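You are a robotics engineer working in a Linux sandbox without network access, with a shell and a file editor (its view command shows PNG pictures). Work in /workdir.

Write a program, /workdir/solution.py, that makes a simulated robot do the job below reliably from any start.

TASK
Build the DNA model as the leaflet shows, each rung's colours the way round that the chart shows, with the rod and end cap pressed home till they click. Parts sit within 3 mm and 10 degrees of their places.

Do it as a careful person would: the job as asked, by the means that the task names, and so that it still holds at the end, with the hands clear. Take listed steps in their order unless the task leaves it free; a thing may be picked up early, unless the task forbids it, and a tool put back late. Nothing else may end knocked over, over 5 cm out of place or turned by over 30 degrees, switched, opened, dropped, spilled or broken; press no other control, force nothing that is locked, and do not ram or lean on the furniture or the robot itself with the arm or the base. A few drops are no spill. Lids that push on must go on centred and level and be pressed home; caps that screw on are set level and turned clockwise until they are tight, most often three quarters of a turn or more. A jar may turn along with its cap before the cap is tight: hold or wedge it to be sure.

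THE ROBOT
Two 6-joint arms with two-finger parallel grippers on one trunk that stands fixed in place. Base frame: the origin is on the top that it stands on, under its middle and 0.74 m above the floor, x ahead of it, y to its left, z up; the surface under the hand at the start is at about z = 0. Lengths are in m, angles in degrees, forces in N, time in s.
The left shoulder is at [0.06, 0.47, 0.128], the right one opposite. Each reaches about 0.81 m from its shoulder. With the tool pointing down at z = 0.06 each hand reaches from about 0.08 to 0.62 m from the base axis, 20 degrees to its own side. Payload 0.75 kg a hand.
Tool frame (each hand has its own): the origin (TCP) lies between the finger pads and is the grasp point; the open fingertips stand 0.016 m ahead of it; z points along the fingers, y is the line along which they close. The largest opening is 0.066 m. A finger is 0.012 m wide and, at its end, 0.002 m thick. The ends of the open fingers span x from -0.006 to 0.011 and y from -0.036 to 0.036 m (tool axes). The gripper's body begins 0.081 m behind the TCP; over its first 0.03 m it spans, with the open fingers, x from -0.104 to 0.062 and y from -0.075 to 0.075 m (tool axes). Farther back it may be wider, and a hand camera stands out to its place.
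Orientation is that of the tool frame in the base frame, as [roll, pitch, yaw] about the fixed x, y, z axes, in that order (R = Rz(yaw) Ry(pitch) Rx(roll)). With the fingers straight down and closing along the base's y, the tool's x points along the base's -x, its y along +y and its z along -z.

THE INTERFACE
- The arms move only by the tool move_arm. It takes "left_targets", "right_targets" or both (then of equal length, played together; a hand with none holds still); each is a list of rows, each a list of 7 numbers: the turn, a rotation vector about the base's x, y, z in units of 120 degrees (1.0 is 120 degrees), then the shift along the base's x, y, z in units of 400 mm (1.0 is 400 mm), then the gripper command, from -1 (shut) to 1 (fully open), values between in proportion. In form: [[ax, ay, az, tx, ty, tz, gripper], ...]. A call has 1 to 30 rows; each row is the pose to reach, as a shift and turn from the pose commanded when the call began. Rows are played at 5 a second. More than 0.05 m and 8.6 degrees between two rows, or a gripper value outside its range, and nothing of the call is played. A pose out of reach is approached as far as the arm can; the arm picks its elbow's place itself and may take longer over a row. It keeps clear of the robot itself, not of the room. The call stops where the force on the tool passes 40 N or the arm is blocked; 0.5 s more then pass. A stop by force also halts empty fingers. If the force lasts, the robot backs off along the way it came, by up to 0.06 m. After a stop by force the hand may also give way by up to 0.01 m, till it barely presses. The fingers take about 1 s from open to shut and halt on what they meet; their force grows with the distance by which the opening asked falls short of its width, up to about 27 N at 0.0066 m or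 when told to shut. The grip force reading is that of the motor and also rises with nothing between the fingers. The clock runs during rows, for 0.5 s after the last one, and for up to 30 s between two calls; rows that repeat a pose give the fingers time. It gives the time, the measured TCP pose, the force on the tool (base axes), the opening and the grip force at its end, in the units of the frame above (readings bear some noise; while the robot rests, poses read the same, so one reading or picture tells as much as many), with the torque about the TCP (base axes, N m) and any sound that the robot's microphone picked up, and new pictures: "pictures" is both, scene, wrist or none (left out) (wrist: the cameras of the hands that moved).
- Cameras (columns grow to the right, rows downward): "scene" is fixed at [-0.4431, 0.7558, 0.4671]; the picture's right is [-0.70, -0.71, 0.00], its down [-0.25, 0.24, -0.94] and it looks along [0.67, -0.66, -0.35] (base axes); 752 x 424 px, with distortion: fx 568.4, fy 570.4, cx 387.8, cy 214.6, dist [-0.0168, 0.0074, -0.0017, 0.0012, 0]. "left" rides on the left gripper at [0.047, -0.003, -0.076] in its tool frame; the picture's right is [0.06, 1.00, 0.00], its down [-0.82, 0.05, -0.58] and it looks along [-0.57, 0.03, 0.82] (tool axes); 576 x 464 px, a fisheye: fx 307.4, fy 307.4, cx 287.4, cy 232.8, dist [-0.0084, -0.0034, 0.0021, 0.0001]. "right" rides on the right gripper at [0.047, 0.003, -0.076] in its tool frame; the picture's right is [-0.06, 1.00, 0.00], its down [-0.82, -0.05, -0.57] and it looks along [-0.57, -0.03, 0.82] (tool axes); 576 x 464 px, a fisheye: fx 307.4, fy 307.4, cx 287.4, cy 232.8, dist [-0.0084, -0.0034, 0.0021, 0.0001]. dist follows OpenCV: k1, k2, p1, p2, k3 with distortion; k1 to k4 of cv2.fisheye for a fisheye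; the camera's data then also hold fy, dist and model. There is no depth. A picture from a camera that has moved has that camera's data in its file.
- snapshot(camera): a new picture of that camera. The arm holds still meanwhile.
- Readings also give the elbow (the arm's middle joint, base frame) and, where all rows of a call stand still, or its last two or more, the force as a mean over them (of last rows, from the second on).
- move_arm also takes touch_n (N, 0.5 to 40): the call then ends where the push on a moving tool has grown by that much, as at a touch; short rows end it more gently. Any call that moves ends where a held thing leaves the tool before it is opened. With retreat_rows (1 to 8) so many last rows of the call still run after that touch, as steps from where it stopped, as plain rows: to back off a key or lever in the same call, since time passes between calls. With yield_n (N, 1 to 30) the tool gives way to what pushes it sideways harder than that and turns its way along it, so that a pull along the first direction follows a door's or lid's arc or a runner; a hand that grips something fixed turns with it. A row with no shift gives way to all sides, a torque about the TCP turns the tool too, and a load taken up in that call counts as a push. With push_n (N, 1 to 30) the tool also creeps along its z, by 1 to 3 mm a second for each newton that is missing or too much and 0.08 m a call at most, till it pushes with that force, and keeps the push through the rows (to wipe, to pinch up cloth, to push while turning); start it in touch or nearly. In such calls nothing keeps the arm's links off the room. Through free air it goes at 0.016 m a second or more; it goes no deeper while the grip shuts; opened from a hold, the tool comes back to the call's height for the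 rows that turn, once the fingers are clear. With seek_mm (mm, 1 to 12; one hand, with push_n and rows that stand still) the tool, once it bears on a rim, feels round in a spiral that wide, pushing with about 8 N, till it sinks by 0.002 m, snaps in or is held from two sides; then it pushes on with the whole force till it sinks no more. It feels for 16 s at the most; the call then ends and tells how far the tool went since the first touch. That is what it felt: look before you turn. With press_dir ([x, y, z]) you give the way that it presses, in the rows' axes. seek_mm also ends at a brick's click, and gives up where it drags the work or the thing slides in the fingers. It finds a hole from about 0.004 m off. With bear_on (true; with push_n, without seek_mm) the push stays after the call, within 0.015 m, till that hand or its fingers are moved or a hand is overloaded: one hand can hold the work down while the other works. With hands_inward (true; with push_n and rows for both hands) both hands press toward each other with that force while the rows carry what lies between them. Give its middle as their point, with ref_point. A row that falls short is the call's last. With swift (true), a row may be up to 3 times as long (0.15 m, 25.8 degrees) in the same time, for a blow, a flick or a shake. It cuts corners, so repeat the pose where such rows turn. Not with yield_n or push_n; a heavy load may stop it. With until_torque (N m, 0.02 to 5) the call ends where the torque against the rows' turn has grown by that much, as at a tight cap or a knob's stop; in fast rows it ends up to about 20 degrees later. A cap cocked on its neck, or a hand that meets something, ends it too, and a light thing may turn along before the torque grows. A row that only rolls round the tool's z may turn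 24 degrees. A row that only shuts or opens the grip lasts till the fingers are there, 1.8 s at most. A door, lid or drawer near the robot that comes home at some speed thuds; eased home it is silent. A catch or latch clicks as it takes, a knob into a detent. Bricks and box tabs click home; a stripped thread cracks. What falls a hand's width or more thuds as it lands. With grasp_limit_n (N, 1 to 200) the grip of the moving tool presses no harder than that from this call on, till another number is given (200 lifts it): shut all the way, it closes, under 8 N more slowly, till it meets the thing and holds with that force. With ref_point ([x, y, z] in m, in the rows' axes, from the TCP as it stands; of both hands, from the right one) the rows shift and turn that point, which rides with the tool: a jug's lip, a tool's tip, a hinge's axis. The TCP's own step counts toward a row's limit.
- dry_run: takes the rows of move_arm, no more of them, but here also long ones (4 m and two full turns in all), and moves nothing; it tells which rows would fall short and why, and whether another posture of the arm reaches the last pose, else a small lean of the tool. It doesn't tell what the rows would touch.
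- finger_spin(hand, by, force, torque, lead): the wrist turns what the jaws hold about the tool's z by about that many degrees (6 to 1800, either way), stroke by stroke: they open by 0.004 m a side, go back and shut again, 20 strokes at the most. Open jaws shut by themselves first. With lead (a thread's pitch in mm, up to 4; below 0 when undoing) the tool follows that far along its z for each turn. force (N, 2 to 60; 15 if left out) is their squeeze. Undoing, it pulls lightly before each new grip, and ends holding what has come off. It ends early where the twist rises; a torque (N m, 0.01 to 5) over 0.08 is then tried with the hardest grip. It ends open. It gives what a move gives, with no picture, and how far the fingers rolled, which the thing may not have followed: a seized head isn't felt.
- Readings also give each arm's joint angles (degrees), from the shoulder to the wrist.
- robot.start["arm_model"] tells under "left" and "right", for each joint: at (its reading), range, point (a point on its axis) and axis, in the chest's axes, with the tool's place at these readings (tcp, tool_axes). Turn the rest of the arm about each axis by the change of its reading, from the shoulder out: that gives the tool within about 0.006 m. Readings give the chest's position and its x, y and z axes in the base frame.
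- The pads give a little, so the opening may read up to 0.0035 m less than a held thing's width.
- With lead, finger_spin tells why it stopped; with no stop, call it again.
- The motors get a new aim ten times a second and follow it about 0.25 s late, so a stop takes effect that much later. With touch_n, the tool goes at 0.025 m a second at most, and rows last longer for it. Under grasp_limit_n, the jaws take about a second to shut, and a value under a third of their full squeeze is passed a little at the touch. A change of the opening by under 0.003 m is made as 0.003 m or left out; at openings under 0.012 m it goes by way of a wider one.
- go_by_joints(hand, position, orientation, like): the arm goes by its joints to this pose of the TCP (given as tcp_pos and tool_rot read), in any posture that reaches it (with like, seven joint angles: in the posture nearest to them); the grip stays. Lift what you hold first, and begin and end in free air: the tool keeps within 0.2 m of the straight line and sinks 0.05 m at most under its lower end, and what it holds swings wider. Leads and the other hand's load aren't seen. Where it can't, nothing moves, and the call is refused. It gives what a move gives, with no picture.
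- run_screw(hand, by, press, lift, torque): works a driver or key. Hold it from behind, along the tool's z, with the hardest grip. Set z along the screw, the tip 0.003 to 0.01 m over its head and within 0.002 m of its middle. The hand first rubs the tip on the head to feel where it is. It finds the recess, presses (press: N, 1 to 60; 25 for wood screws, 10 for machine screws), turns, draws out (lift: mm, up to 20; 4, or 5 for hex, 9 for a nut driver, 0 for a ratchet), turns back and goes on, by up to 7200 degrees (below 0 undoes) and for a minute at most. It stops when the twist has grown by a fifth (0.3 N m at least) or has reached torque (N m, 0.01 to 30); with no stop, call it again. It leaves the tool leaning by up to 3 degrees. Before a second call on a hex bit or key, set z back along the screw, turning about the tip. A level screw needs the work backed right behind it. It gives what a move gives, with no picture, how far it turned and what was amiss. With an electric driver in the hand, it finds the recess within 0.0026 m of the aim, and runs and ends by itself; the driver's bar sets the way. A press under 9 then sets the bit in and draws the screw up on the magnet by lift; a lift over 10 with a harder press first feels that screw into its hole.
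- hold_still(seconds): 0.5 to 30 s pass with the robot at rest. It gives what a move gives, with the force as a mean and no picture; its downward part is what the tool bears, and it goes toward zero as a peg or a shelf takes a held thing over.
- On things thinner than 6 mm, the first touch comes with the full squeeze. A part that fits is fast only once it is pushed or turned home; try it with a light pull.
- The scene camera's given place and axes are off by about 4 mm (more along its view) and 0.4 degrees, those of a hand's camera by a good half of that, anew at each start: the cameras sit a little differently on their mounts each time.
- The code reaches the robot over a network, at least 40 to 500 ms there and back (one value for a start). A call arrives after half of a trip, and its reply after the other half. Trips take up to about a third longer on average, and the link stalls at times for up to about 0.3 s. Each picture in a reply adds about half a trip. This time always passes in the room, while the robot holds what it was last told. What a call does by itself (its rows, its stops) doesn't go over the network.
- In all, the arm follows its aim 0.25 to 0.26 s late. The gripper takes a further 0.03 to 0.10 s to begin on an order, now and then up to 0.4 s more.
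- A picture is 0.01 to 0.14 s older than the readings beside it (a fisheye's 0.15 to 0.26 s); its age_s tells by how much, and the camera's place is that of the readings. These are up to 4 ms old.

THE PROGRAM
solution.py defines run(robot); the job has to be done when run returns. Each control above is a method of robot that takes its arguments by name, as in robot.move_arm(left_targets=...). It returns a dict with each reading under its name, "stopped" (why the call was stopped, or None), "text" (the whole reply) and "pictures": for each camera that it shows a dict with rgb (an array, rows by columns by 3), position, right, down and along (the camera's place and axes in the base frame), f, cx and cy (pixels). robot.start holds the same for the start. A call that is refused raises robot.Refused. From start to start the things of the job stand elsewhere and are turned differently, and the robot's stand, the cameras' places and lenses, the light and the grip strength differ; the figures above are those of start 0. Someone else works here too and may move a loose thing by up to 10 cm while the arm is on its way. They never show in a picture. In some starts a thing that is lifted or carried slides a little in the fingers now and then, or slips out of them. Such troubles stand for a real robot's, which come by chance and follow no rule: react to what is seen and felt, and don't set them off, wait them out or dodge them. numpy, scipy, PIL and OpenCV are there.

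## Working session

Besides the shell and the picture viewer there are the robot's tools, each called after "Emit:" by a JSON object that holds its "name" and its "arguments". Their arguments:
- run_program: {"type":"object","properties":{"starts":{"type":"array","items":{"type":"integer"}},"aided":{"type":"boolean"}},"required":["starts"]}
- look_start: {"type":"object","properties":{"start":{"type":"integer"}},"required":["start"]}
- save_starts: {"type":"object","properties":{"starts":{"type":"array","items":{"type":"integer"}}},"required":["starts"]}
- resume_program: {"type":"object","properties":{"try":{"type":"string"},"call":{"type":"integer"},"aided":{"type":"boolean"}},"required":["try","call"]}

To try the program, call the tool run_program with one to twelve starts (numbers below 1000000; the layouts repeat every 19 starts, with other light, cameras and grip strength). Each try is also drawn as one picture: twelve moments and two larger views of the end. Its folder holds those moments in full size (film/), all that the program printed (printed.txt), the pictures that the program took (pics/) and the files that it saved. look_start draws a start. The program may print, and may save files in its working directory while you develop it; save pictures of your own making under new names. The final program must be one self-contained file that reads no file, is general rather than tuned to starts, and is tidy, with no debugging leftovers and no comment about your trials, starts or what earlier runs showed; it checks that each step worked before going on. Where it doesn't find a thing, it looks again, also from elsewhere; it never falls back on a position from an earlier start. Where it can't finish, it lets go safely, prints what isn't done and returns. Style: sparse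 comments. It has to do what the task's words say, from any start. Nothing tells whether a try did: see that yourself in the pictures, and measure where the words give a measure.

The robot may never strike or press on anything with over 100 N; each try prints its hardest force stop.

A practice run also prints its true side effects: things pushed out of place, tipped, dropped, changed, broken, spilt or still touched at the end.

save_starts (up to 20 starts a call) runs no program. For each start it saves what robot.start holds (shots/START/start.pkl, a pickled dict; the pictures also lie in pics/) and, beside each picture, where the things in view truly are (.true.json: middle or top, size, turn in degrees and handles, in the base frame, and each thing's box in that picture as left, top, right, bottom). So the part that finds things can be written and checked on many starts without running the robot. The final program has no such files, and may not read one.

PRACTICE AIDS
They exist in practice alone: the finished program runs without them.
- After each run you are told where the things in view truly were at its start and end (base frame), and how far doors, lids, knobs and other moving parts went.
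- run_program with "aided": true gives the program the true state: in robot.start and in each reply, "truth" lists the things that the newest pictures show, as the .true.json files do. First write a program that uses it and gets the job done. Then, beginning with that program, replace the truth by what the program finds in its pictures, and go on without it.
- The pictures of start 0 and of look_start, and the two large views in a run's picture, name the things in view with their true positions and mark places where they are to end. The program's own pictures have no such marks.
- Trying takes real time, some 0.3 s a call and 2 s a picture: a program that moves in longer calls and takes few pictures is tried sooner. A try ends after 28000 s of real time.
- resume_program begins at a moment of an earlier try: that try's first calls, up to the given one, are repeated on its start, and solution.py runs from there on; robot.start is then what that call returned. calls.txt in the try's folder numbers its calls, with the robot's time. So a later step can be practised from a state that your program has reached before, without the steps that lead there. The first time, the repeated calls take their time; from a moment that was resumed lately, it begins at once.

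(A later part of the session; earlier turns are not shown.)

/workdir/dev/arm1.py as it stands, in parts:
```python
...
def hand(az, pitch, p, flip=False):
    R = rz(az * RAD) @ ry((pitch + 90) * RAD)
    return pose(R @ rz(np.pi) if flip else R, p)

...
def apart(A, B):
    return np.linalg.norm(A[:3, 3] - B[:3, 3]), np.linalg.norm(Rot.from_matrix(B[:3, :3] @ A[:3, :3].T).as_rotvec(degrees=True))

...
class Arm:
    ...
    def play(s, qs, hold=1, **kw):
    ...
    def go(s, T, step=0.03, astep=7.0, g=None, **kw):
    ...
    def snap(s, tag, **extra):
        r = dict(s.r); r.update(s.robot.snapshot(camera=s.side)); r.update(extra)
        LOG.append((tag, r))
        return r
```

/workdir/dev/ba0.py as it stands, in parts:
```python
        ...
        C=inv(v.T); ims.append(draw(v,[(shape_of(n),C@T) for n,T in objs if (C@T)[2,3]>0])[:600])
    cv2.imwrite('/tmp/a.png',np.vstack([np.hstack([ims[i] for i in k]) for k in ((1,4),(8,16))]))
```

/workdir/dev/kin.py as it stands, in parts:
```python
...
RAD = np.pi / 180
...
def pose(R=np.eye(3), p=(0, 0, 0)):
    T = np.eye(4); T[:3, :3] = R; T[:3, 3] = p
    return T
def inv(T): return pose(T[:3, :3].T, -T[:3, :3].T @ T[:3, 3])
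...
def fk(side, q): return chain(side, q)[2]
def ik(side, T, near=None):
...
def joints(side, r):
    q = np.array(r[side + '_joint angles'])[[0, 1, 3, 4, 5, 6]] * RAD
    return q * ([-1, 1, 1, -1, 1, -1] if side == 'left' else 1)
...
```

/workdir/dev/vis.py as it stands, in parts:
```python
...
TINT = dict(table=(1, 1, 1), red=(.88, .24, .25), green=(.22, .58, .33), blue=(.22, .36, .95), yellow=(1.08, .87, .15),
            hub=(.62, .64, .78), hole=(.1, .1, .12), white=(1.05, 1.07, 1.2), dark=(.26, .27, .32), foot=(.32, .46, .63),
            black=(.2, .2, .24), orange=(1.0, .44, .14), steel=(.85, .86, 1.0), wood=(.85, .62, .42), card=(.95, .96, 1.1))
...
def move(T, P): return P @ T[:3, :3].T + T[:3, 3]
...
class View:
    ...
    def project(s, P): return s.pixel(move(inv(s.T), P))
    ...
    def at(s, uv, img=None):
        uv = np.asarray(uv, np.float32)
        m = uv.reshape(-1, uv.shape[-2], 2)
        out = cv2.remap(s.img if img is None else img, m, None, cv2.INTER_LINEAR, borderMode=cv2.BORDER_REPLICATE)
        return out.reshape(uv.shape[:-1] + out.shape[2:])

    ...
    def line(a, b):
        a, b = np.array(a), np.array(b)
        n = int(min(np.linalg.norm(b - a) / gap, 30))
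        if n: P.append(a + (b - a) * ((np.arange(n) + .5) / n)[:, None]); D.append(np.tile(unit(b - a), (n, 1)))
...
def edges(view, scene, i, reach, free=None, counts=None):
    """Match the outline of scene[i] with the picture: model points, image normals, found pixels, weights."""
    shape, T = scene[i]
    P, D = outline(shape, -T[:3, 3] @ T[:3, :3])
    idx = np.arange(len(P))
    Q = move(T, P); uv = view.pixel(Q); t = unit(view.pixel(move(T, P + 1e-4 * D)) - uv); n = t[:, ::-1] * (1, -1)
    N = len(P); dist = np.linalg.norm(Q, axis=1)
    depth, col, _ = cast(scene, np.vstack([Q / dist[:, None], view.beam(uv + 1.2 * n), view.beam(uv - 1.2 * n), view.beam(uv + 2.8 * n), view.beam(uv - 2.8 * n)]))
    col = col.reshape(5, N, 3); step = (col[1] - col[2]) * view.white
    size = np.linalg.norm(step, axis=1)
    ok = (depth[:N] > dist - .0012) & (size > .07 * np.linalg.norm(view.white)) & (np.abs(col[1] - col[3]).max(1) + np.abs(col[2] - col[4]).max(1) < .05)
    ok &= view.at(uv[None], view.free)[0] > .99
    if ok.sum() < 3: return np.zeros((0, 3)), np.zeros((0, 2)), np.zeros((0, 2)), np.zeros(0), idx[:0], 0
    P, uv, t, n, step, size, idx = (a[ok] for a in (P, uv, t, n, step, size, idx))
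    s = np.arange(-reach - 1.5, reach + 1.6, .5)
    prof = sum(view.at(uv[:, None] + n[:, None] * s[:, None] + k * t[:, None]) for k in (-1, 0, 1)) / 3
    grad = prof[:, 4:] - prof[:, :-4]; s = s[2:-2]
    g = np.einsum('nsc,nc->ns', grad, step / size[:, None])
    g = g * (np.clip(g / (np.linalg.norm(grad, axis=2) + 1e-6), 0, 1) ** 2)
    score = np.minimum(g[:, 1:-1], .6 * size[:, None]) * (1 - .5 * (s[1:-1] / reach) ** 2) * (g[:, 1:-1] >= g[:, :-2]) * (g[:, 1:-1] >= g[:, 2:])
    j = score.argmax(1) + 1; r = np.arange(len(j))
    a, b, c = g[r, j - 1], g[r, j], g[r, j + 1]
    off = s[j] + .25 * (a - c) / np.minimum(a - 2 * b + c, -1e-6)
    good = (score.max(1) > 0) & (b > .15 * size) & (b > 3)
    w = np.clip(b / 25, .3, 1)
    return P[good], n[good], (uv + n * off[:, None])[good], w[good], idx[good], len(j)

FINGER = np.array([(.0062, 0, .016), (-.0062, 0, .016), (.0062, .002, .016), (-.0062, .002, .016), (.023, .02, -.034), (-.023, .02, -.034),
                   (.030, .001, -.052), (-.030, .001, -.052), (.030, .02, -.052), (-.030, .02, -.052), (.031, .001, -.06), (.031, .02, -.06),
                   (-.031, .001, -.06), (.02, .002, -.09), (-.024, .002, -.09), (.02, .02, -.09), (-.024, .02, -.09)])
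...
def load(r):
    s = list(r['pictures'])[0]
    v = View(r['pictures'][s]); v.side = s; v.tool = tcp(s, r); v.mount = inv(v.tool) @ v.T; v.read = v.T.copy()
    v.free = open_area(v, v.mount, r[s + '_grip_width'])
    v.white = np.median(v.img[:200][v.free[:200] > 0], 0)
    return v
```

```bash
cd /workdir; python3 dev/ba1.py; python3 -c "
import pickle,sys
sys.path.insert(0,'dev')
from kin import *
exec(open('dev/arm1.py').read())
np.set_printoptions(precision=1,suppress=True,linewidth=200)
L=pickle.load(open('runs/005_start1/log.pkl','rb'))
for t,r in L[:17]:
  print([(k,v) for k,v in r.items() if 'reach' in k or 'short' in k], r['right_tcp_pos'],r['right_tool_rot'],r['time'])
print(ik('right',hand(100,40,[0.27,-0.08,0.1]))/RAD, ik('right',hand(60,40,[0.25,-0.05,0.1]))/RAD)
"
```

```text
[None, None, None, None, None, None, None, None, None, None, None, None, None, None, None, None, None]
0.3656462353932754 {'hub_r': 13.99, 'hub_h': 15.89, 'hole': 4.85, 'bx1': 43.59, 'by': 8.71, 'bz0': 1.18, 'bz1': 12.95, 'wx': 51.33, 'wz': 7.45, 'wr': 8.7, 'dx': 47.55, 'dy': 15.61, 'dz': 15.97, 'dr': 6.5, 'fx': 75.0, 'fy': 54.5, 'fh': 9.52, 'fcy': -0.11, 'disc_r': 30.35, 'disc_h': 17.73, 'boss_r': 13.93, 'boss_h': 29.34, 'fhole': 4.04, 'sx': 39.51, 'sy0': -51.28, 'sy1': -40.99, 'sh': 20.82, 'gx': 37.06, 'gy0': -48.19, 'gy1': -44.01, 'cap_r': 12.0, 'cap_h': 24.0}
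0.2741019231188601 {'hub_r': 14.03, 'hub_h': 15.79, 'hole': 4.87, 'bx1': 43.88, 'by': 8.74, 'bz0': 1.11, 'bz1': 12.81, 'wx': 51.5, 'wz': 7.45, 'wr': 8.89, 'dx': 47.56, 'dy': 15.6, 'dz': 15.91, 'dr': 6.52, 'fx': 75.0, 'fy': 54.52, 'fh': 9.47, 'fcy': -0.28, 'disc_r': 30.36, 'disc_h': 17.61, 'boss_r': 13.82, 'boss_h': 28.68, 'fhole': 3.88, 'sx': 39.49, 'sy0': -51.84, 'sy1': -41.31, 'sh': 20.61, 'gx': 37.38, 'gy0': -48.49, 'gy1': -44.28, 'cap_r': 12.0, 'cap_h': 24.0}
0.2516442881936001 {'hub_r': 14.03, 'hub_h': 15.73, 'hole': 4.87, 'bx1': 43.9, 'by': 8.74, 'bz0': 1.06, 'bz1': 12.74, 'wx': 51.57, 'wz': 7.52, 'wr': 8.97, 'dx': 47.57, 'dy': 15.56, 'dz': 15.84, 'dr': 6.53, 'fx': 75.0, 'fy': 54.52, 'fh': 9.45, 'fcy': -0.3, 'disc_r': 30.39, 'disc_h': 17.59, 'boss_r': 13.82, 'boss_h': 28.52, 'fhole': 3.85, 'sx': 39.49, 'sy0': -52.06, 'sy1': -41.36, 'sh': 20.43, 'gx': 37.34, 'gy0': -48.53, 'gy1': -44.31, 'cap_r': 12.0, 'cap_h': 24.0}
[[-0.95  0.    0.02  0.   -0.03 -0.12  0.03 -0.23 -0.23  0.    0.   -0.07  0.18 -0.03]
 [ 0.28  0.   -0.07  0.    0.03  0.12 -0.02  0.16  0.2   0.    0.    0.65 -0.41 -0.14]
 [ 0.61 -0.    0.14  0.   -0.44 -0.3  -0.62  0.06 -0.27 -0.   -0.   -0.14  0.52 -0.09]]
[] [0.2997, -0.2024, 0.2078] [-179.5, 0.6, -160.0] 51.6
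[] [0.2954, -0.1008, 0.1481] [179.4, -0.3, -120.5] 53.9
[] [0.2994, -0.0504, 0.1462] [180.0, 19.6, -119.5] 55.5
[] [0.2512, -0.0807, 0.1212] [-179.8, 40.3, -119.7] 57.2
[('right hand out of reach, approached as far as the arm can', "row 2 (row 2: the arm can't take that pose from this posture; short by 0.006 m and 1.0 degrees)")] [0.2487, -0.0522, 0.1051] [179.7, 48.9, -120.5] 58.7
[('right hand out of reach, approached as far as the arm can', "row 1 (row 1: the arm can't take that pose from this posture; short by 0.005 m and 3.0 degrees)")] [0.2496, -0.0546, 0.1017] [179.7, 49.2, -116.7] 60.0
[('right hand out of reach, approached as far as the arm can', "row 1 (row 1: the arm can't take that pose from this posture; short by 0.011 m and 6.0 degrees)")] [0.2503, -0.0547, 0.1017] [179.4, 49.3, -116.6] 61.0
[('right hand out of reach, approached as far as the arm can', "row 1 (row 1: the arm can't take that pose from this posture; short by 0.015 m and 6.0 degrees)")] [0.2509, -0.0559, 0.1007] [179.7, 49.1, -116.6] 62.1
[('right hand out of reach, approached as far as the arm can', "row 1 (row 1: the arm can't take that pose from this posture; short by 0.013 m and 6.0 degrees)")] [0.2499, -0.0565, 0.0996] [-179.4, 48.9, -115.0] 63.3
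[] [0.2973, -0.1531, 0.1528] [179.4, -0.5, -120.5] 66.0
[] [0.3011, -0.1494, 0.1516] [-179.0, 0.8, 160.2] 69.4
[] [0.2501, -0.0979, 0.1015] [-179.4, 45.0, -178.6] 71.9
[] [0.2506, -0.0994, 0.0988] [179.3, 44.6, -150.7] 74.0
[] [0.223, -0.2801, 0.125] [179.6, 0.3, -150.6] 76.5
[] [0.2731, -0.0155, 0.2577] [179.0, 34.9, -120.5] 79.6
[] [0.2734, -0.0182, 0.1798] [-179.8, 35.1, -119.3] 81.3
[] [0.2678, -0.0215, 0.0953] [180.0, 34.8, -119.7] 82.9
[  45.3    8.4  120.4   70.3   41.6 -106.6] [ 68.5   4.1 126.4 -91.2   6.5  96.7]
```

```bash
cd /workdir; cat > dev/kfit.py <<'EOF'
from ba0 import *
from scipy.optimize import least_squares
Vs,G2,objs=pickle.load(open('/tmp/ba.pkl','rb'))
L=pickle.load(open('runs/005_start1/log.pkl','rb'))
L3=pickle.load(open('runs/003_start1/log.pkl','rb'))
recs=[r for t,r in L if t in('calR','back0','back3','back5')]+[r for t,r in L3[13:17]]
M=Vs[0][3]
M=pose(Rot.from_matrix([v[3][:3,:3] for v in Vs]).mean().as_matrix(),np.mean([v[3][:3,3] for v in Vs],0))
Q=[];QT=[]
for (T,read,tool,mount),r in zip(Vs,recs):
    qj=joints('right',r); q=ik('right',tool,qj); qt=ik('right',T@inv(M),q)
    Q.append(q)
    print(np.round(q/RAD,1),'dq',np.round((qt-q)/RAD,2),'dp',np.round((T-read)[:3,3]*1000,1))
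EOF
python3 dev/kfit.py
```

```text
[48.6 -0.1 94.1 -0.7 85.8 28.6] dq [-0.86 -0.77  0.68  1.57 -0.31 -0.39] dp [-0.5 -3.4  1.5]
[57.2 16.7 83.   0.6 80.6 -2.4] dq [-0.85 -0.9   1.24  1.71 -0.88 -0.53] dp [-0.  -4.4 -0. ]
[60.3 12.9 91.1  0.1 56.4 -0.3] dq [-1.24 -0.64  0.65  2.49 -0.06 -1.04] dp [ 1.5 -4.6  1.7]
[ 65.5  -2.  123.4 -11.1  18.7  14.5] dq [-1.21 -0.89  0.88  3.06 -0.2  -1.73] dp [ 2.  -5.7  0.8]
[ 68.5   3.  125.8 -68.2   7.   74. ] dq [ 2.16 -1.34  0.29  3.13  4.88  0.51] dp [-9.  -2.8  5.7]
[ 66.3   3.  126.8 -64.1   2.2  66.1] dq [-1.19 -0.87  0.87  3.03 -0.29 -1.58] dp [ 3.4 -6.5  1.7]
[ 66.    3.  126.9 -59.5   1.6  61.2] dq [-1.26 -0.89  1.08 -0.87 -0.65  2.17] dp [ 3.3 -6.5  1.1]
[ 66.    3.  127.  -61.6   1.9  63.3] dq [-1.24 -0.9   1.02  5.38 -0.56 -4.13] dp [ 2.8 -6.6  1.2]
[ 65.9   3.  127.1 -53.8   1.6  54.4] dq [-1.16 -0.92  1.04  2.4  -0.45 -0.9 ] dp [ 3.2 -6.5  1. ]
[52.9  8.8 93.4  0.5 78.5 -6.7] dq [-0.63 -0.5   0.5   1.47 -0.29 -0.05] dp [-0.9 -2.1  0.1]
[53.6  9.9 92.1 -1.1 78.8 73.6] dq [-0.56 -0.48  0.44  1.28  0.17  0.19] dp [-0.2 -2.7  2. ]
[ 82.5  12.6 110.8 -52.6  61.8 109.7] dq [-0.31 -0.66  1.12  1.21  0.32  0.58] dp [-0.3 -6.8 -1.1]
[ 76.9   2.2 125.7 -62.6  35.1  95.3] dq [-0.66 -0.85  1.13  0.92  0.09  0.59] dp [ 1.2 -7.2 -0.5]
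[ 49.1 -17.1 128.1   0.3  68.6  19.6] dq [-0.83 -0.43  0.05  1.41  0.34  0.05] dp [-0.7 -0.5  1.4]
[65.9  5.5 84.4 -3.3 55.3  7.2] dq [-2.61 -1.77  1.57  5.13 -0.39 -3.28] dp [  5.4 -11.7   4.2]
[66.   6.9 97.7 -5.  40.6  8.2] dq [-0.68 -0.61  0.35  1.65  0.37  0.02] dp [ 0.1 -3.6  2.5]
[ 66.6  12.  107.9  -8.3  25.7  12.7] dq [-1.04 -0.74  0.78  2.42 -0.08 -0.92] dp [ 2.1 -5.2  1.6]
[59.3 16.8 93.8  0.3 60.2 -1.1] dq [-1.05 -0.72  0.91  1.94 -0.49 -0.79] dp [ 1.3 -4.4  0.6]
[59.8 16.8 93.8  0.3 59.9 -1.2] dq [-1.02 -0.72  0.96  1.95 -0.5  -0.74] dp [ 1.3 -4.5  0.4]
[59.1 16.7 94.6  0.3 59.4 -1.2] dq [-1.07 -0.74  0.96  1.98 -0.53 -0.79] dp [ 1.4 -4.6  0.7]
[58.4 16.4 94.6 -0.1 59.5 -1.1] dq [-1.01 -0.72  0.9   1.88 -0.51 -0.72] dp [ 1.1 -4.3  0.6]
[57.8 16.3 94.6 -0.1 59.4 -0.9] dq [-1.07 -0.7   0.86  1.97 -0.46 -0.76] dp [ 1.1 -4.5  0.8]
[57.  16.3 94.5  0.5 59.8 -1. ] dq [-1.05 -0.72  0.94  1.9  -0.6  -0.73] dp [ 1.3 -4.5  0.7]
[57.7 16.3 94.5  0.3 59.5 -1. ] dq [-1.05 -0.71  0.94  1.94 -0.47 -0.79] dp [ 1.1 -4.8  0.4]
[58.4 16.3 94.3 -0.  59.7 -1.1] dq [-1.05 -0.72  0.92  1.97 -0.52 -0.74] dp [ 1.2 -4.4  0.6]
[58.4 16.4 94.6  1.7 59.2 -1. ] dq [-1.07 -0.74  0.97  1.96 -0.52 -0.79] dp [ 1.1 -4.2  0.7]
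[58.3 16.3 94.4  3.4 59.9 -1.1] dq [-1.01 -0.68  0.87  1.9  -0.45 -0.7 ] dp [ 1.1 -4.4  0.8]
[58.4 16.5 94.1  1.7 60.  -1.1] dq [-1.06 -0.72  0.97  2.   -0.57 -0.77] dp [ 1.5 -4.7  0.8]
[58.7 16.5 94.2 -0.2 59.5 -0.8] dq [-1.07 -0.78  1.02  2.01 -0.62 -0.82] dp [ 1.2 -4.5  0.7]
[58.2 16.5 94.8 -0.8 59.4 -1.4] dq [-1.07 -0.74  0.94  1.95 -0.52 -0.83] dp [ 1.  -4.5  0.6]
[58.3 16.5 94.6 -2.8 59.6 -1.4] dq [-1.05 -0.76  1.01  1.95 -0.63 -0.77] dp [ 1.  -4.6  0.4]
[58.6 16.4 94.4 -1.6 59.7 -1. ] dq [-1.05 -0.71  0.95  1.9  -0.54 -0.67] dp [ 1.2 -4.3  0.4]
[58.6 16.4 94.4  0.2 59.7 -1. ] dq [-1.02 -0.74  0.96  1.84 -0.54 -0.66] dp [ 1.3 -4.4  0.6]
[58.5 16.4 94.4 -0.  59.6  0.7] dq [-1.03 -0.72  0.93  1.88 -0.51 -0.66] dp [ 1.3 -4.5  0.5]
[58.3 16.4 94.6  0.2 59.6  1.9] dq [-1.01 -0.77  1.01  1.83 -0.57 -0.69] dp [ 1.1 -4.5  0.7]
[58.4 16.4 94.6  0.4 59.8  1. ] dq [-1.01 -0.72  0.96  1.84 -0.58 -0.7 ] dp [ 1.  -4.2  0.6]
[58.4 16.4 94.3  0.2 59.6 -1. ] dq [-1.07 -0.76  0.98  1.97 -0.56 -0.8 ] dp [ 1.2 -4.6  0.7]
[58.1 16.4 94.6  0.3 59.4 -2.9] dq [-1.08 -0.74  0.99  2.04 -0.57 -0.88] dp [ 1.2 -4.6  0.7]
[58.2 16.4 94.3  0.3 59.9 -4.4] dq [-1.07 -0.7   0.9   1.94 -0.51 -0.72] dp [ 1.3 -4.4  0.5]
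[58.6 16.5 94.2 -0.2 60.1 -2.8] dq [-1.06 -0.74  0.96  1.99 -0.57 -0.81] dp [ 1.1 -4.4  0.4]
[58.4 16.5 94.3  0.3 59.8 -1.5] dq [-1.03 -0.71  0.92  1.97 -0.5  -0.84] dp [ 1.2 -4.5  0.8]
[62.9 36.6 50.2 -0.1 93.5 62.5] dq [-0.56 -0.67  0.91  1.34 -0.09 -0.11] dp [ 1.  -3.5  2.3]
[64.6 36.5 67.8 -0.1 75.4 64.4] dq [-0.66 -0.73  1.06  1.43 -0.2  -0.02] dp [ 1.7 -3.8  2.6]
[ 68.3  18.2 109.9 -18.5  14.1  24.6] dq [-0.85 -0.59  0.91  0.87 -0.34  0.69] dp [ 2.4 -5.   0.6]
[ 74.2  17.1 113.7 -37.8  13.7  47.9] dq [-0.79 -0.6   1.13 -0.89 -0.45  2.35] dp [ 2.9 -5.7 -0.4]
```

```bash
cd /workdir; cat > /tmp/f.py <<'EOF'
import sys; sys.path.insert(0,'dev')
from ba0 import *
L=pickle.load(open('runs/005_start1/log.pkl','rb'))
H=[r for t,r in L if t=='hand']
out=[]
for r,ax in ((H[0],0),(H[1],0),(H[2],1)):
    v=load(r); T=r['other']
    a,z=np.meshgrid(np.arange(-140,100,.4),np.arange(-260,40,.4))
    P=np.stack([a,0*a,z] if ax==0 else [0*a-(80 if 0 else 0),a+20,z],-1)/1000
    im=v.at(v.project(move(T,P.reshape(-1,3))).reshape(a.shape+(2,)))
    im=(255*(im[:,:,::-1]/255.)**.55).astype(np.uint8).copy()
    for k in range(-140,100,20):
        x=int((k+140)/.4); cv2.line(im,(x,0),(x,750),(0,0,255),1) ; cv2.putText(im,str(k+(20 if ax else 0)),(x+2,740),0,.4,(255,0,0))
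    for k in range(-260,40,20):
        y=int((k+260)/.4); cv2.line(im,(0,y),(600,y),(0,0,255),1); cv2.putText(im,str(k),(2,y-2),0,.4,(255,0,0))
    out.append(im)
cv2.imwrite('/tmp/a.png',np.hstack(out))
EOF
python3 /tmp/f.py
sed -i 's/s.img = pic\[.rgb.\].astype(np.float32)/s.img = pic["rgb"].astype(np.float32); s.lin = 255 * (s.img \/ 255) ** GAMMA/; s/^TINT = /GAMMA = 2.2\nTINT = /' dev/vis.py
python3 - <<'EOF'
import re
s=open('/workdir/dev/vis.py').read()
s=s.replace("""    off = s[j] + .25 * (a - c) / np.minimum(a - 2 * b + c, -1e-6)
""","""    off = s[j] + .25 * (a - c) / np.minimum(a - 2 * b + c, -1e-6)
    k = np.linspace(-2.5, 2.5, 11)
    lin = sum(view.at(uv[:, None] + n[:, None] * (off[:, None] + k)[..., None] + m * t[:, None], view.lin) for m in (-1, 0, 1))
    span = lin[:, -2:].mean(1) - lin[:, :2].mean(1)
    level = np.einsum('nsc,nc->ns', lin - lin[:, :2].mean(1, keepdims=True), span) / ((span ** 2).sum(1, keepdims=True) + 1e-6)
    off = off + np.clip((.5 - level[:, 1:-1].mean(1)) * 4.5, -1, 1)
""")
s=s.replace("white=(1.05, 1.07, 1.2)","white=(1.2, 1.2, 1.2)")
open('/workdir/dev/vis.py','w').write(s)
EOF
python3 dev/ba1.py | tail -4
```

```text
0.24719919561790557 {'hub_r': 13.95, 'hub_h': 16.19, 'hole': 5.15, 'bx1': 44.25, 'by': 8.77, 'bz0': 0.85, 'bz1': 13.28, 'wx': 52.41, 'wz': 8.66, 'wr': 8.86, 'dx': 47.59, 'dy': 15.58, 'dz': 16.25, 'dr': 6.75, 'fx': 75.0, 'fy': 54.67, 'fh': 9.92, 'fcy': -0.39, 'disc_r': 30.66, 'disc_h': 19.14, 'boss_r': 14.06, 'boss_h': 29.0, 'fhole': 4.21, 'sx': 39.73, 'sy0': -52.34, 'sy1': -41.5, 'sh': 20.86, 'gx': 37.47, 'gy0': -48.83, 'gy1': -44.3, 'cap_r': 12.0, 'cap_h': 24.0}
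[[-0.99  0.    0.03  0.   -0.04  0.    0.04 -0.26 -0.2   0.    0.   -0.03  0.26 -0.04]
 [ 0.32  0.   -0.05  0.    0.03  0.07 -0.02  0.25  0.21  0.    0.    0.66 -0.42 -0.14]
 [ 0.62 -0.    0.14  0.   -0.44 -0.2  -0.66  0.17 -0.28 -0.   -0.   -0.12  0.56 -0.05]]
```

View /tmp/a.png

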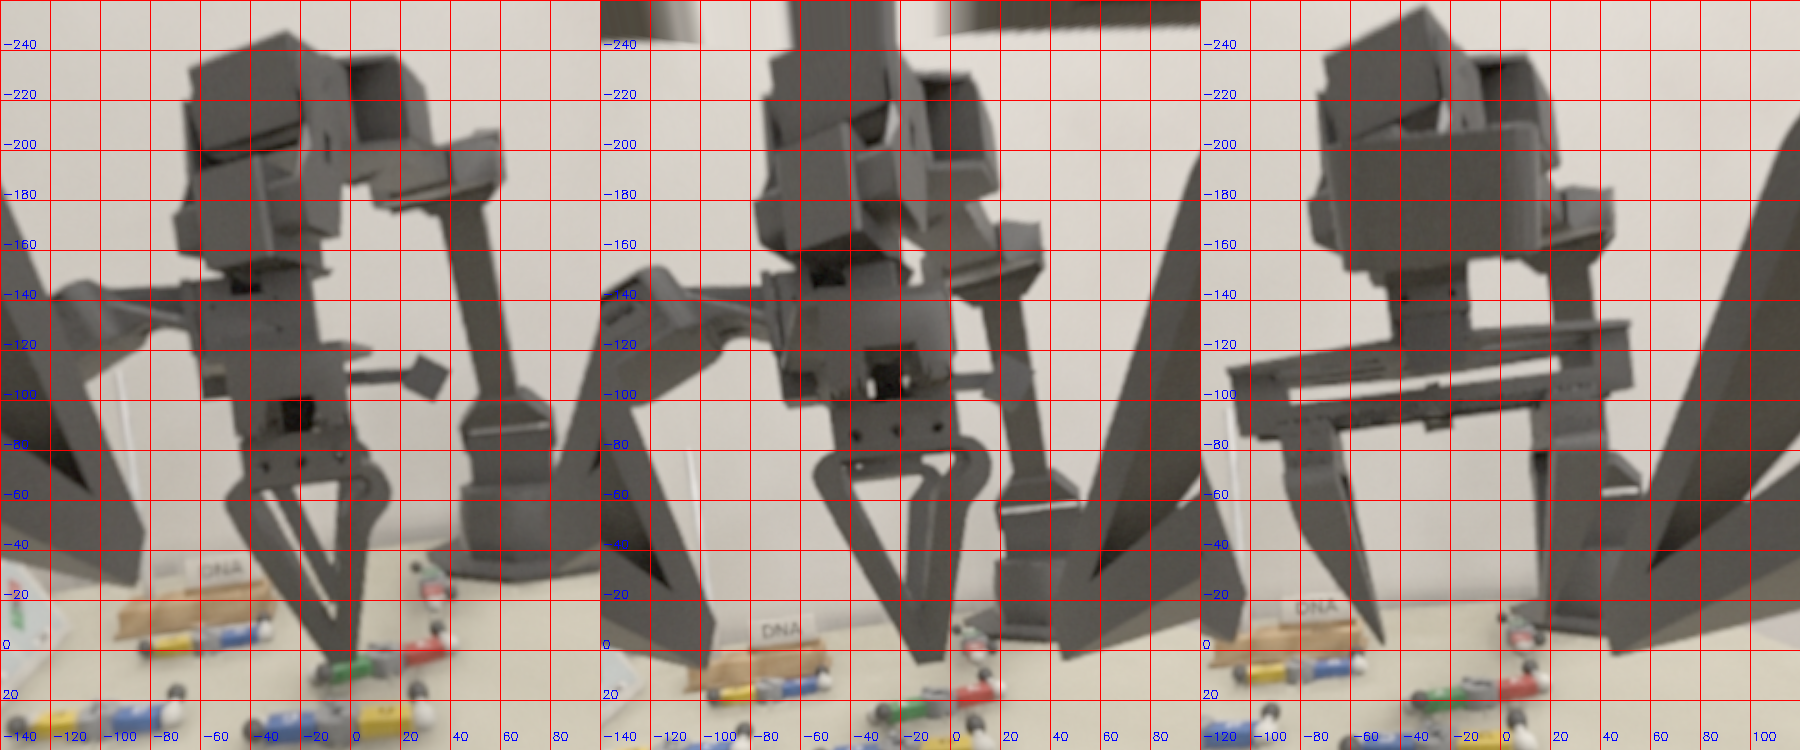

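```bash
cd /workdir; cat > dev/rec.py <<'EOF'


import pickle as _pk, time as _tm
class _Rec:
    def __init__(s, robot):
        s._r, s.start, s.Refused = robot, robot.start, robot.Refused
        s._f = open('rec.pkl', 'wb'); _pk.dump(('start', {}, robot.start), s._f)
    def __getattr__(s, name):
        def call(**kw):
            r = getattr(s._r, name)(**kw)
            _pk.dump((name, kw, r), s._f); s._f.flush()
            return r
        return call
_run = run
def run(robot):
    _run(_Rec(robot))
EOF
cat > dev/exp1.py <<'EOF'
def free(s, T, **kw):
    q1 = ik(s.side, T)
    f = np.linspace(0, 1, 41); Ts = [fk(s.side, s.q + (q1 - s.q) * k) for k in f]
    d = np.array([apart(a, b) for a, b in zip(Ts, Ts[1:])]).max(0) * 40
    n = int(np.ceil(max(d[0] / .04, d[1] / 7.5, np.abs(q1 - s.q).max() / RAD / 10, 1)))
    qs = [s.q + (q1 - s.q) * (k + 1) / n for k in range(n)]
    while qs:
        s.play(qs[:25], **kw); qs = qs[25:]
    if any('reach' in k for k in s.r): print('short', s.r['text'][-600:])

def run(robot):
    L, R = Arm(robot, 'left'), Arm(robot, 'right')
    for A, s in ((L, 1), (R, -1)):
        T = A.T.copy(); T[2, 3] = .3; A.go(T)
    for A, s in ((L, 1), (R, -1)):
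        free(A, hand(0, 90, [.36, .42 * s, .3]))
    for A, s in ((L, 1), (R, -1)):
        for x, y, z, az, p, flip in ((.36, .42, .3, 0, 90, 0), (.36, .22, .3, 0, 90, 0), (.24, .14, .3, 0, 100, 0), (.22, .33, .3, 0, 110, 0),
                                     (.28, .1, .3, -70, 75, 0), (.27, .06, .29, -30, 60, 1), (.27, .06, .17, -25, 60, 1), (.27, .06, .17, -90, 60, 0), (.27, .06, .29, -100, 60, 1), (.27, .06, .15, -100, 60, 1)):
            free(A, hand(az * s, p, [x, y * s, z], flip)); A.snap('s')
        free(A, hand(0, 90, [.27, .1 * s, .3]))
        free(A, hand(0, 90, [.3, .42 * s, .3]))
EOF
cat dev/kin.py dev/arm1.py dev/exp1.py dev/rec.py > solution.py
```

```text
(no output)
```

Emit:
{"name": "run_program", "arguments": {"starts": [0,3,4,8,15,18], "aided": true}}

```text
start 0: the program ran to its end; ended at 82 s after 48 calls; force stops 0; side effects: none; picture: runs/006_start0/film.png
truly, at the start (base frame, m): model foot middle [0.131, -0.013, 0.017], turned 101.0 degrees; black spacer middle [0.362, 0.131, 0.01], turned -149.0 degrees; red and green rung middle [0.141, -0.232, 0.012], turned -167.0 degrees; red and green rung middle [0.349, 0.361, 0.012], turned -85.0 degrees; yellow and blue rung middle [0.152, 0.183, 0.012], turned 5.0 degrees; yellow and blue rung middle [0.317, 0.044, 0.012], turned -9.0 degrees; yellow and blue rung middle [0.34, -0.511, 0.012], turned -34.0 degrees; red and green rung middle [0.179, 0.115, 0.012], turned 3.0 degrees; yellow and blue rung middle [0.303, -0.082, 0.012], turned -58.0 degrees; red and green rung middle [0.202, 0.267, 0.012], turned -1.0 degrees; red and green rung middle [0.324, 0.19, 0.012], turned 0.0 degrees; yellow and blue rung middle [0.116, -0.151, 0.012], turned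 -2.0 degrees; yellow and blue rung middle [0.314, -0.206, 0.012], turned 166.0 degrees; red and green rung middle [0.029, -0.345, 0.012], turned 2.0 degrees; name plate middle [0.238, -0.363, 0.043], turned -13.0 degrees; centre rod middle [0.309, -0.38, 0.13], turned -103.0 degrees
truly, at the end (base frame, m): model foot middle [0.131, -0.013, 0.017], turned 101.0 degrees; black spacer middle [0.362, 0.131, 0.01], turned -149.0 degrees; red and green rung middle [0.141, -0.232, 0.012], turned -167.0 degrees; red and green rung middle [0.349, 0.361, 0.012], turned -85.0 degrees; yellow and blue rung middle [0.152, 0.183, 0.012], turned 5.0 degrees; yellow and blue rung middle [0.317, 0.044, 0.012], turned -9.0 degrees; yellow and blue rung middle [0.34, -0.511, 0.012], turned -34.0 degrees; red and green rung middle [0.179, 0.115, 0.012], turned 3.0 degrees; yellow and blue rung middle [0.303, -0.082, 0.012], turned -58.0 degrees; red and green rung middle [0.202, 0.267, 0.012], turned -1.0 degrees; red and green rung middle [0.324, 0.19, 0.012], turned 0.0 degrees; yellow and blue rung middle [0.116, -0.151, 0.012], turned -2.0 degrees; yellow and blue rung middle [0.314, -0.206, 0.012], turned 166.0 degrees; red and green rung middle [0.029, -0.345, 0.012], turned 2.0 degrees; name plate middle [0.238, -0.363, 0.043], turned -13.0 degrees; centre rod middle [0.309, -0.38, 0.13], turned -103.0 degrees

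start 3: the program ran to its end; ended at 88 s after 48 calls; force stops 0; side effects: none; picture: runs/006_start3/film.png
truly, at the start (base frame, m): model foot middle [0.234, -0.009, 0.017], turned -19.0 degrees; black spacer middle [0.12, 0.298, 0.01], turned -66.0 degrees; red and green rung middle [0.144, -0.169, 0.012], turned -41.0 degrees; red and green rung middle [0.38, 0.407, 0.012], turned 121.0 degrees; yellow and blue rung middle [0.283, 0.137, 0.012], turned 8.0 degrees; yellow and blue rung middle [0.437, 0.091, 0.012], turned 170.0 degrees; yellow and blue rung middle [0.443, -0.264, 0.012], turned 10.0 degrees; red and green rung middle [0.418, 0.207, 0.012], turned 77.0 degrees; yellow and blue rung middle [0.397, -0.044, 0.012], turned -127.0 degrees; red and green rung middle [0.217, 0.438, 0.012], turned -161.0 degrees; red and green rung middle [0.142, 0.174, 0.012], turned -119.0 degrees; yellow and blue rung middle [0.395, -0.149, 0.012], turned 0.0 degrees; yellow and blue rung middle [0.442, -0.529, 0.012], turned 9.0 degrees; red and green rung middle [0.256, -0.416, 0.012], turned 95.0 degrees; name plate middle [0.406, -0.406, 0.043], turned 5.0 degrees; centre rod middle [0.479, -0.4, 0.13], turned -85.0 degrees
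truly, at the end (base frame, m): model foot middle [0.234, -0.009, 0.017], turned -19.0 degrees; black spacer middle [0.12, 0.298, 0.01], turned -66.0 degrees; red and green rung middle [0.144, -0.169, 0.012], turned -41.0 degrees; red and green rung middle [0.38, 0.407, 0.012], turned 121.0 degrees; yellow and blue rung middle [0.283, 0.137, 0.012], turned 8.0 degrees; yellow and blue rung middle [0.437, 0.091, 0.012], turned 170.0 degrees; yellow and blue rung middle [0.443, -0.264, 0.012], turned 10.0 degrees; red and green rung middle [0.418, 0.207, 0.012], turned 77.0 degrees; yellow and blue rung middle [0.397, -0.044, 0.012], turned -127.0 degrees; red and green rung middle [0.217, 0.438, 0.012], turned -161.0 degrees; red and green rung middle [0.142, 0.174, 0.012], turned -119.0 degrees; yellow and blue rung middle [0.395, -0.149, 0.012], turned 0.0 degrees; yellow and blue rung middle [0.442, -0.529, 0.012], turned 9.0 degrees; red and green rung middle [0.256, -0.416, 0.012], turned 95.0 degrees; name plate middle [0.406, -0.406, 0.043], turned 5.0 degrees; centre rod middle [0.479, -0.4, 0.13], turned -85.0 degrees

start 4: the program ran to its end; ended at 91 s after 48 calls; force stops 0; side effects: none; picture: runs/006_start4/film.png
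truly, at the start (base frame, m): model foot middle [0.421, 0.037, 0.017], turned -100.0 degrees; black spacer middle [0.203, 0.395, 0.01], turned -20.0 degrees; red and green rung middle [0.288, -0.196, 0.012], turned -85.0 degrees; red and green rung middle [0.388, 0.305, 0.012], turned -4.0 degrees; yellow and blue rung middle [0.421, 0.495, 0.012], turned -170.0 degrees; yellow and blue rung middle [0.432, 0.169, 0.012], turned -173.0 degrees; yellow and blue rung middle [0.323, -0.468, 0.012], turned 38.0 degrees; red and green rung middle [0.395, 0.39, 0.012], turned -159.0 degrees; yellow and blue rung middle [0.436, -0.116, 0.012], turned 179.0 degrees; red and green rung middle [0.147, 0.286, 0.012], turned 111.0 degrees; red and green rung middle [0.424, 0.24, 0.012], turned 0.0 degrees; yellow and blue rung middle [0.221, 0.016, 0.012], turned -118.0 degrees; yellow and blue rung middle [0.464, -0.206, 0.012], turned -4.0 degrees; red and green rung middle [0.2, -0.327, 0.012], turned -77.0 degrees; name plate middle [0.387, -0.342, 0.043], turned 34.0 degrees; centre rod middle [0.447, -0.301, 0.13], turned -56.0 degrees
truly, at the end (base frame, m): model foot middle [0.421, 0.037, 0.017], turned -100.0 degrees; black spacer middle [0.203, 0.395, 0.01], turned -20.0 degrees; red and green rung middle [0.288, -0.196, 0.012], turned -85.0 degrees; red and green rung middle [0.388, 0.305, 0.012], turned -4.0 degrees; yellow and blue rung middle [0.421, 0.495, 0.012], turned -170.0 degrees; yellow and blue rung middle [0.432, 0.169, 0.012], turned -173.0 degrees; yellow and blue rung middle [0.323, -0.468, 0.012], turned 38.0 degrees; red and green rung middle [0.395, 0.39, 0.012], turned -159.0 degrees; yellow and blue rung middle [0.436, -0.116, 0.012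], turned 179.0 degrees; red and green rung middle [0.147, 0.286, 0.012], turned 111.0 degrees; red and green rung middle [0.424, 0.24, 0.012], turned 0.0 degrees; yellow and blue rung middle [0.221, 0.016, 0.012], turned -118.0 degrees; yellow and blue rung middle [0.464, -0.206, 0.012], turned -4.0 degrees; red and green rung middle [0.2, -0.327, 0.012], turned -77.0 degrees; name plate middle [0.387, -0.342, 0.043], turned 34.0 degrees; centre rod middle [0.447, -0.301, 0.13], turned -56.0 degrees

start 8: the program crashed; ended at 0 s after 0 calls; force stops 0; side effects: none; picture: runs/006_start8/film.png
truly, at the start (base frame, m): model foot middle [0.333, -0.13, 0.017], turned -92.0 degrees; black spacer middle [0.338, 0.345, 0.01], turned 111.0 degrees; red and green rung middle [0.109, -0.185, 0.012], turned 97.0 degrees; red and green rung middle [0.428, 0.333, 0.012], turned -75.0 degrees; yellow and blue rung middle [0.22, 0.196, 0.012], turned 0.0 degrees; yellow and blue rung middle [0.406, 0.058, 0.012], turned -150.0 degrees; yellow and blue rung middle [0.404, -0.499, 0.012], turned 127.0 degrees; red and green rung middle [0.269, 0.098, 0.012], turned -9.0 degrees; yellow and blue rung middle [0.474, -0.135, 0.012], turned -107.0 degrees; red and green rung middle [0.117, 0.285, 0.012], turned 17.0 degrees; red and green rung middle [0.358, 0.205, 0.012], turned 20.0 degrees; yellow and blue rung middle [0.178, -0.051, 0.012], turned -90.0 degrees; yellow and blue rung middle [0.454, -0.254, 0.012], turned -2.0 degrees; red and green rung middle [0.245, -0.343, 0.012], turned -108.0 degrees; name plate middle [0.389, -0.387, 0.043], turned 1.0 degrees; centre rod middle [0.462, -0.385, 0.13], turned -89.0 degrees
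truly, at the end (base frame, m): model foot middle [0.333, -0.13, 0.017], turned -92.0 degrees; black spacer middle [0.338, 0.345, 0.01], turned 111.0 degrees; red and green rung middle [0.109, -0.185, 0.012], turned 97.0 degrees; red and green rung middle [0.428, 0.333, 0.012], turned -75.0 degrees; yellow and blue rung middle [0.22, 0.196, 0.012], turned 0.0 degrees; yellow and blue rung middle [0.406, 0.058, 0.012], turned -150.0 degrees; yellow and blue rung middle [0.404, -0.499, 0.012], turned 127.0 degrees; red and green rung middle [0.269, 0.098, 0.012], turned -9.0 degrees; yellow and blue rung middle [0.474, -0.135, 0.012], turned -107.0 degrees; red and green rung middle [0.117, 0.285, 0.012], turned 17.0 degrees; red and green rung middle [0.358, 0.205, 0.012], turned 20.0 degrees; yellow and blue rung middle [0.178, -0.051, 0.012], turned -90.0 degrees; yellow and blue rung middle [0.454, -0.254, 0.012], turned -2.0 degrees; red and green rung middle [0.245, -0.343, 0.012], turned -108.0 degrees; name plate middle [0.389, -0.387, 0.043], turned 1.0 degrees; centre rod middle [0.462, -0.385, 0.13], turned -89.0 degrees
Traceback (most recent call last):
  File "solution.py", line 134, in run
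    _run(_Rec(robot))
    ~~~~^^^^^^^^^^^^^
  File "solution.py", line 110, in run
    T = A.T.copy(); T[2, 3] = .3; A.go(T)
                                  ~~~~^^^
  File "solution.py", line 85, in go
    s.play(qs[:25], **kw); qs = qs[25:]
    ~~~~~~^^^^^^^^^^^^^^^
  File "solution.py", line 70, in play
    d = q - last; last = q
        ~~^~~~~~
TypeError: unsupported operand type(s) for -: 'NoneType' and 'float'

start 15: the program ran to its end; ended at 77 s after 48 calls; force stops 0; side effects: none; picture: runs/006_start15/film.png
truly, at the start (base frame, m): model foot middle [0.173, 0.015, 0.017], turned -111.0 degrees; black spacer middle [0.131, 0.354, 0.01], turned 152.0 degrees; red and green rung middle [0.04, -0.18, 0.012], turned 160.0 degrees; red and green rung middle [0.426, 0.403, 0.012], turned -74.0 degrees; yellow and blue rung middle [0.347, 0.019, 0.012], turned -162.0 degrees; yellow and blue rung middle [0.274, 0.198, 0.012], turned -67.0 degrees; yellow and blue rung middle [0.399, -0.293, 0.012], turned -7.0 degrees; red and green rung middle [0.394, 0.265, 0.012], turned 157.0 degrees; yellow and blue rung middle [0.382, -0.107, 0.012], turned 17.0 degrees; red and green rung middle [0.04, 0.234, 0.012], turned -142.0 degrees; red and green rung middle [0.251, 0.495, 0.012], turned 1.0 degrees; yellow and blue rung middle [0.242, -0.161, 0.012], turned -162.0 degrees; yellow and blue rung middle [0.392, -0.215, 0.012], turned -2.0 degrees; red and green rung middle [0.175, -0.344, 0.012], turned -92.0 degrees; name plate middle [0.322, -0.385, 0.043], turned -7.0 degrees; centre rod middle [0.394, -0.394, 0.13], turned -97.0 degrees
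truly, at the end (base frame, m): model foot middle [0.173, 0.015, 0.017], turned -111.0 degrees; black spacer middle [0.131, 0.354, 0.01], turned 152.0 degrees; red and green rung middle [0.04, -0.18, 0.012], turned 160.0 degrees; red and green rung middle [0.426, 0.403, 0.012], turned -74.0 degrees; yellow and blue rung middle [0.347, 0.019, 0.012], turned -162.0 degrees; yellow and blue rung middle [0.274, 0.198, 0.012], turned -67.0 degrees; yellow and blue rung middle [0.399, -0.293, 0.012], turned -7.0 degrees; red and green rung middle [0.394, 0.265, 0.012], turned 157.0 degrees; yellow and blue rung middle [0.382, -0.107, 0.012], turned 17.0 degrees; red and green rung middle [0.04, 0.234, 0.012], turned -142.0 degrees; red and green rung middle [0.251, 0.495, 0.012], turned 1.0 degrees; yellow and blue rung middle [0.242, -0.161, 0.012], turned -162.0 degrees; yellow and blue rung middle [0.392, -0.215, 0.012], turned -2.0 degrees; red and green rung middle [0.175, -0.344, 0.012], turned -92.0 degrees; name plate middle [0.322, -0.385, 0.043], turned -7.0 degrees; centre rod middle [0.394, -0.394, 0.13], turned -97.0 degrees

start 18: the program crashed; ended at 0 s after 0 calls; force stops 0; side effects: none; picture: runs/006_start18/film.png
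truly, at the start (base frame, m): model foot middle [0.256, -0.023, 0.017], turned 107.0 degrees; black spacer middle [0.367, 0.467, 0.01], turned -45.0 degrees; red and green rung middle [0.27, -0.254, 0.012], turned -172.0 degrees; red and green rung middle [0.145, 0.168, 0.012], turned 173.0 degrees; yellow and blue rung middle [0.292, 0.202, 0.012], turned -25.0 degrees; yellow and blue rung middle [0.377, 0.365, 0.012], turned 175.0 degrees; yellow and blue rung middle [0.427, -0.306, 0.012], turned -127.0 degrees; red and green rung middle [0.279, 0.115, 0.012], turned 3.0 degrees; yellow and blue rung middle [0.42, -0.193, 0.012], turned 177.0 degrees; red and green rung middle [0.202, 0.4, 0.012], turned -145.0 degrees; red and green rung middle [0.421, 0.15, 0.012], turned 112.0 degrees; yellow and blue rung middle [0.278, -0.154, 0.012], turned 179.0 degrees; yellow and blue rung middle [0.42, -0.114, 0.012], turned -166.0 degrees; red and green rung middle [0.282, -0.35, 0.012], turned 8.0 degrees; name plate middle [0.265, -0.451, 0.043], turned -25.0 degrees; centre rod middle [0.331, -0.482, 0.13], turned -115.0 degrees
truly, at the end (base frame, m): model foot middle [0.256, -0.023, 0.017], turned 107.0 degrees; black spacer middle [0.367, 0.467, 0.01], turned -45.0 degrees; red and green rung middle [0.27, -0.254, 0.012], turned -172.0 degrees; red and green rung middle [0.145, 0.168, 0.012], turned 173.0 degrees; yellow and blue rung middle [0.292, 0.202, 0.012], turned -25.0 degrees; yellow and blue rung middle [0.377, 0.365, 0.012], turned 175.0 degrees; yellow and blue rung middle [0.427, -0.306, 0.012], turned -127.0 degrees; red and green rung middle [0.279, 0.115, 0.012], turned 3.0 degrees; yellow and blue rung middle [0.42, -0.193, 0.012],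 turned 177.0 degrees; red and green rung middle [0.202, 0.4, 0.012], turned -145.0 degrees; red and green rung middle [0.421, 0.15, 0.012], turned 112.0 degrees; yellow and blue rung middle [0.278, -0.154, 0.012], turned 179.0 degrees; yellow and blue rung middle [0.42, -0.114, 0.012], turned -166.0 degrees; red and green rung middle [0.282, -0.35, 0.012], turned 8.0 degrees; name plate middle [0.265, -0.451, 0.043], turned -25.0 degrees; centre rod middle [0.331, -0.482, 0.13], turned -115.0 degrees
Traceback (most recent call last):
  File "solution.py", line 134, in run
    _run(_Rec(robot))
    ~~~~^^^^^^^^^^^^^
  File "solution.py", line 110, in run
    T = A.T.copy(); T[2, 3] = .3; A.go(T)
                                  ~~~~^^^
  File "solution.py", line 85, in go
    s.play(qs[:25], **kw); qs = qs[25:]
    ~~~~~~^^^^^^^^^^^^^^^
  File "solution.py", line 70, in play
    d = q - last; last = q
        ~~^~~~~~
TypeError: unsupported operand type(s) for -: 'NoneType' and 'float'
```

```bash
cd /workdir; ls runs
```

```text
002_start1
003_start1
004_start1
005_start1
006_start0
006_start15
006_start18
006_start3
006_start4
006_start8
```

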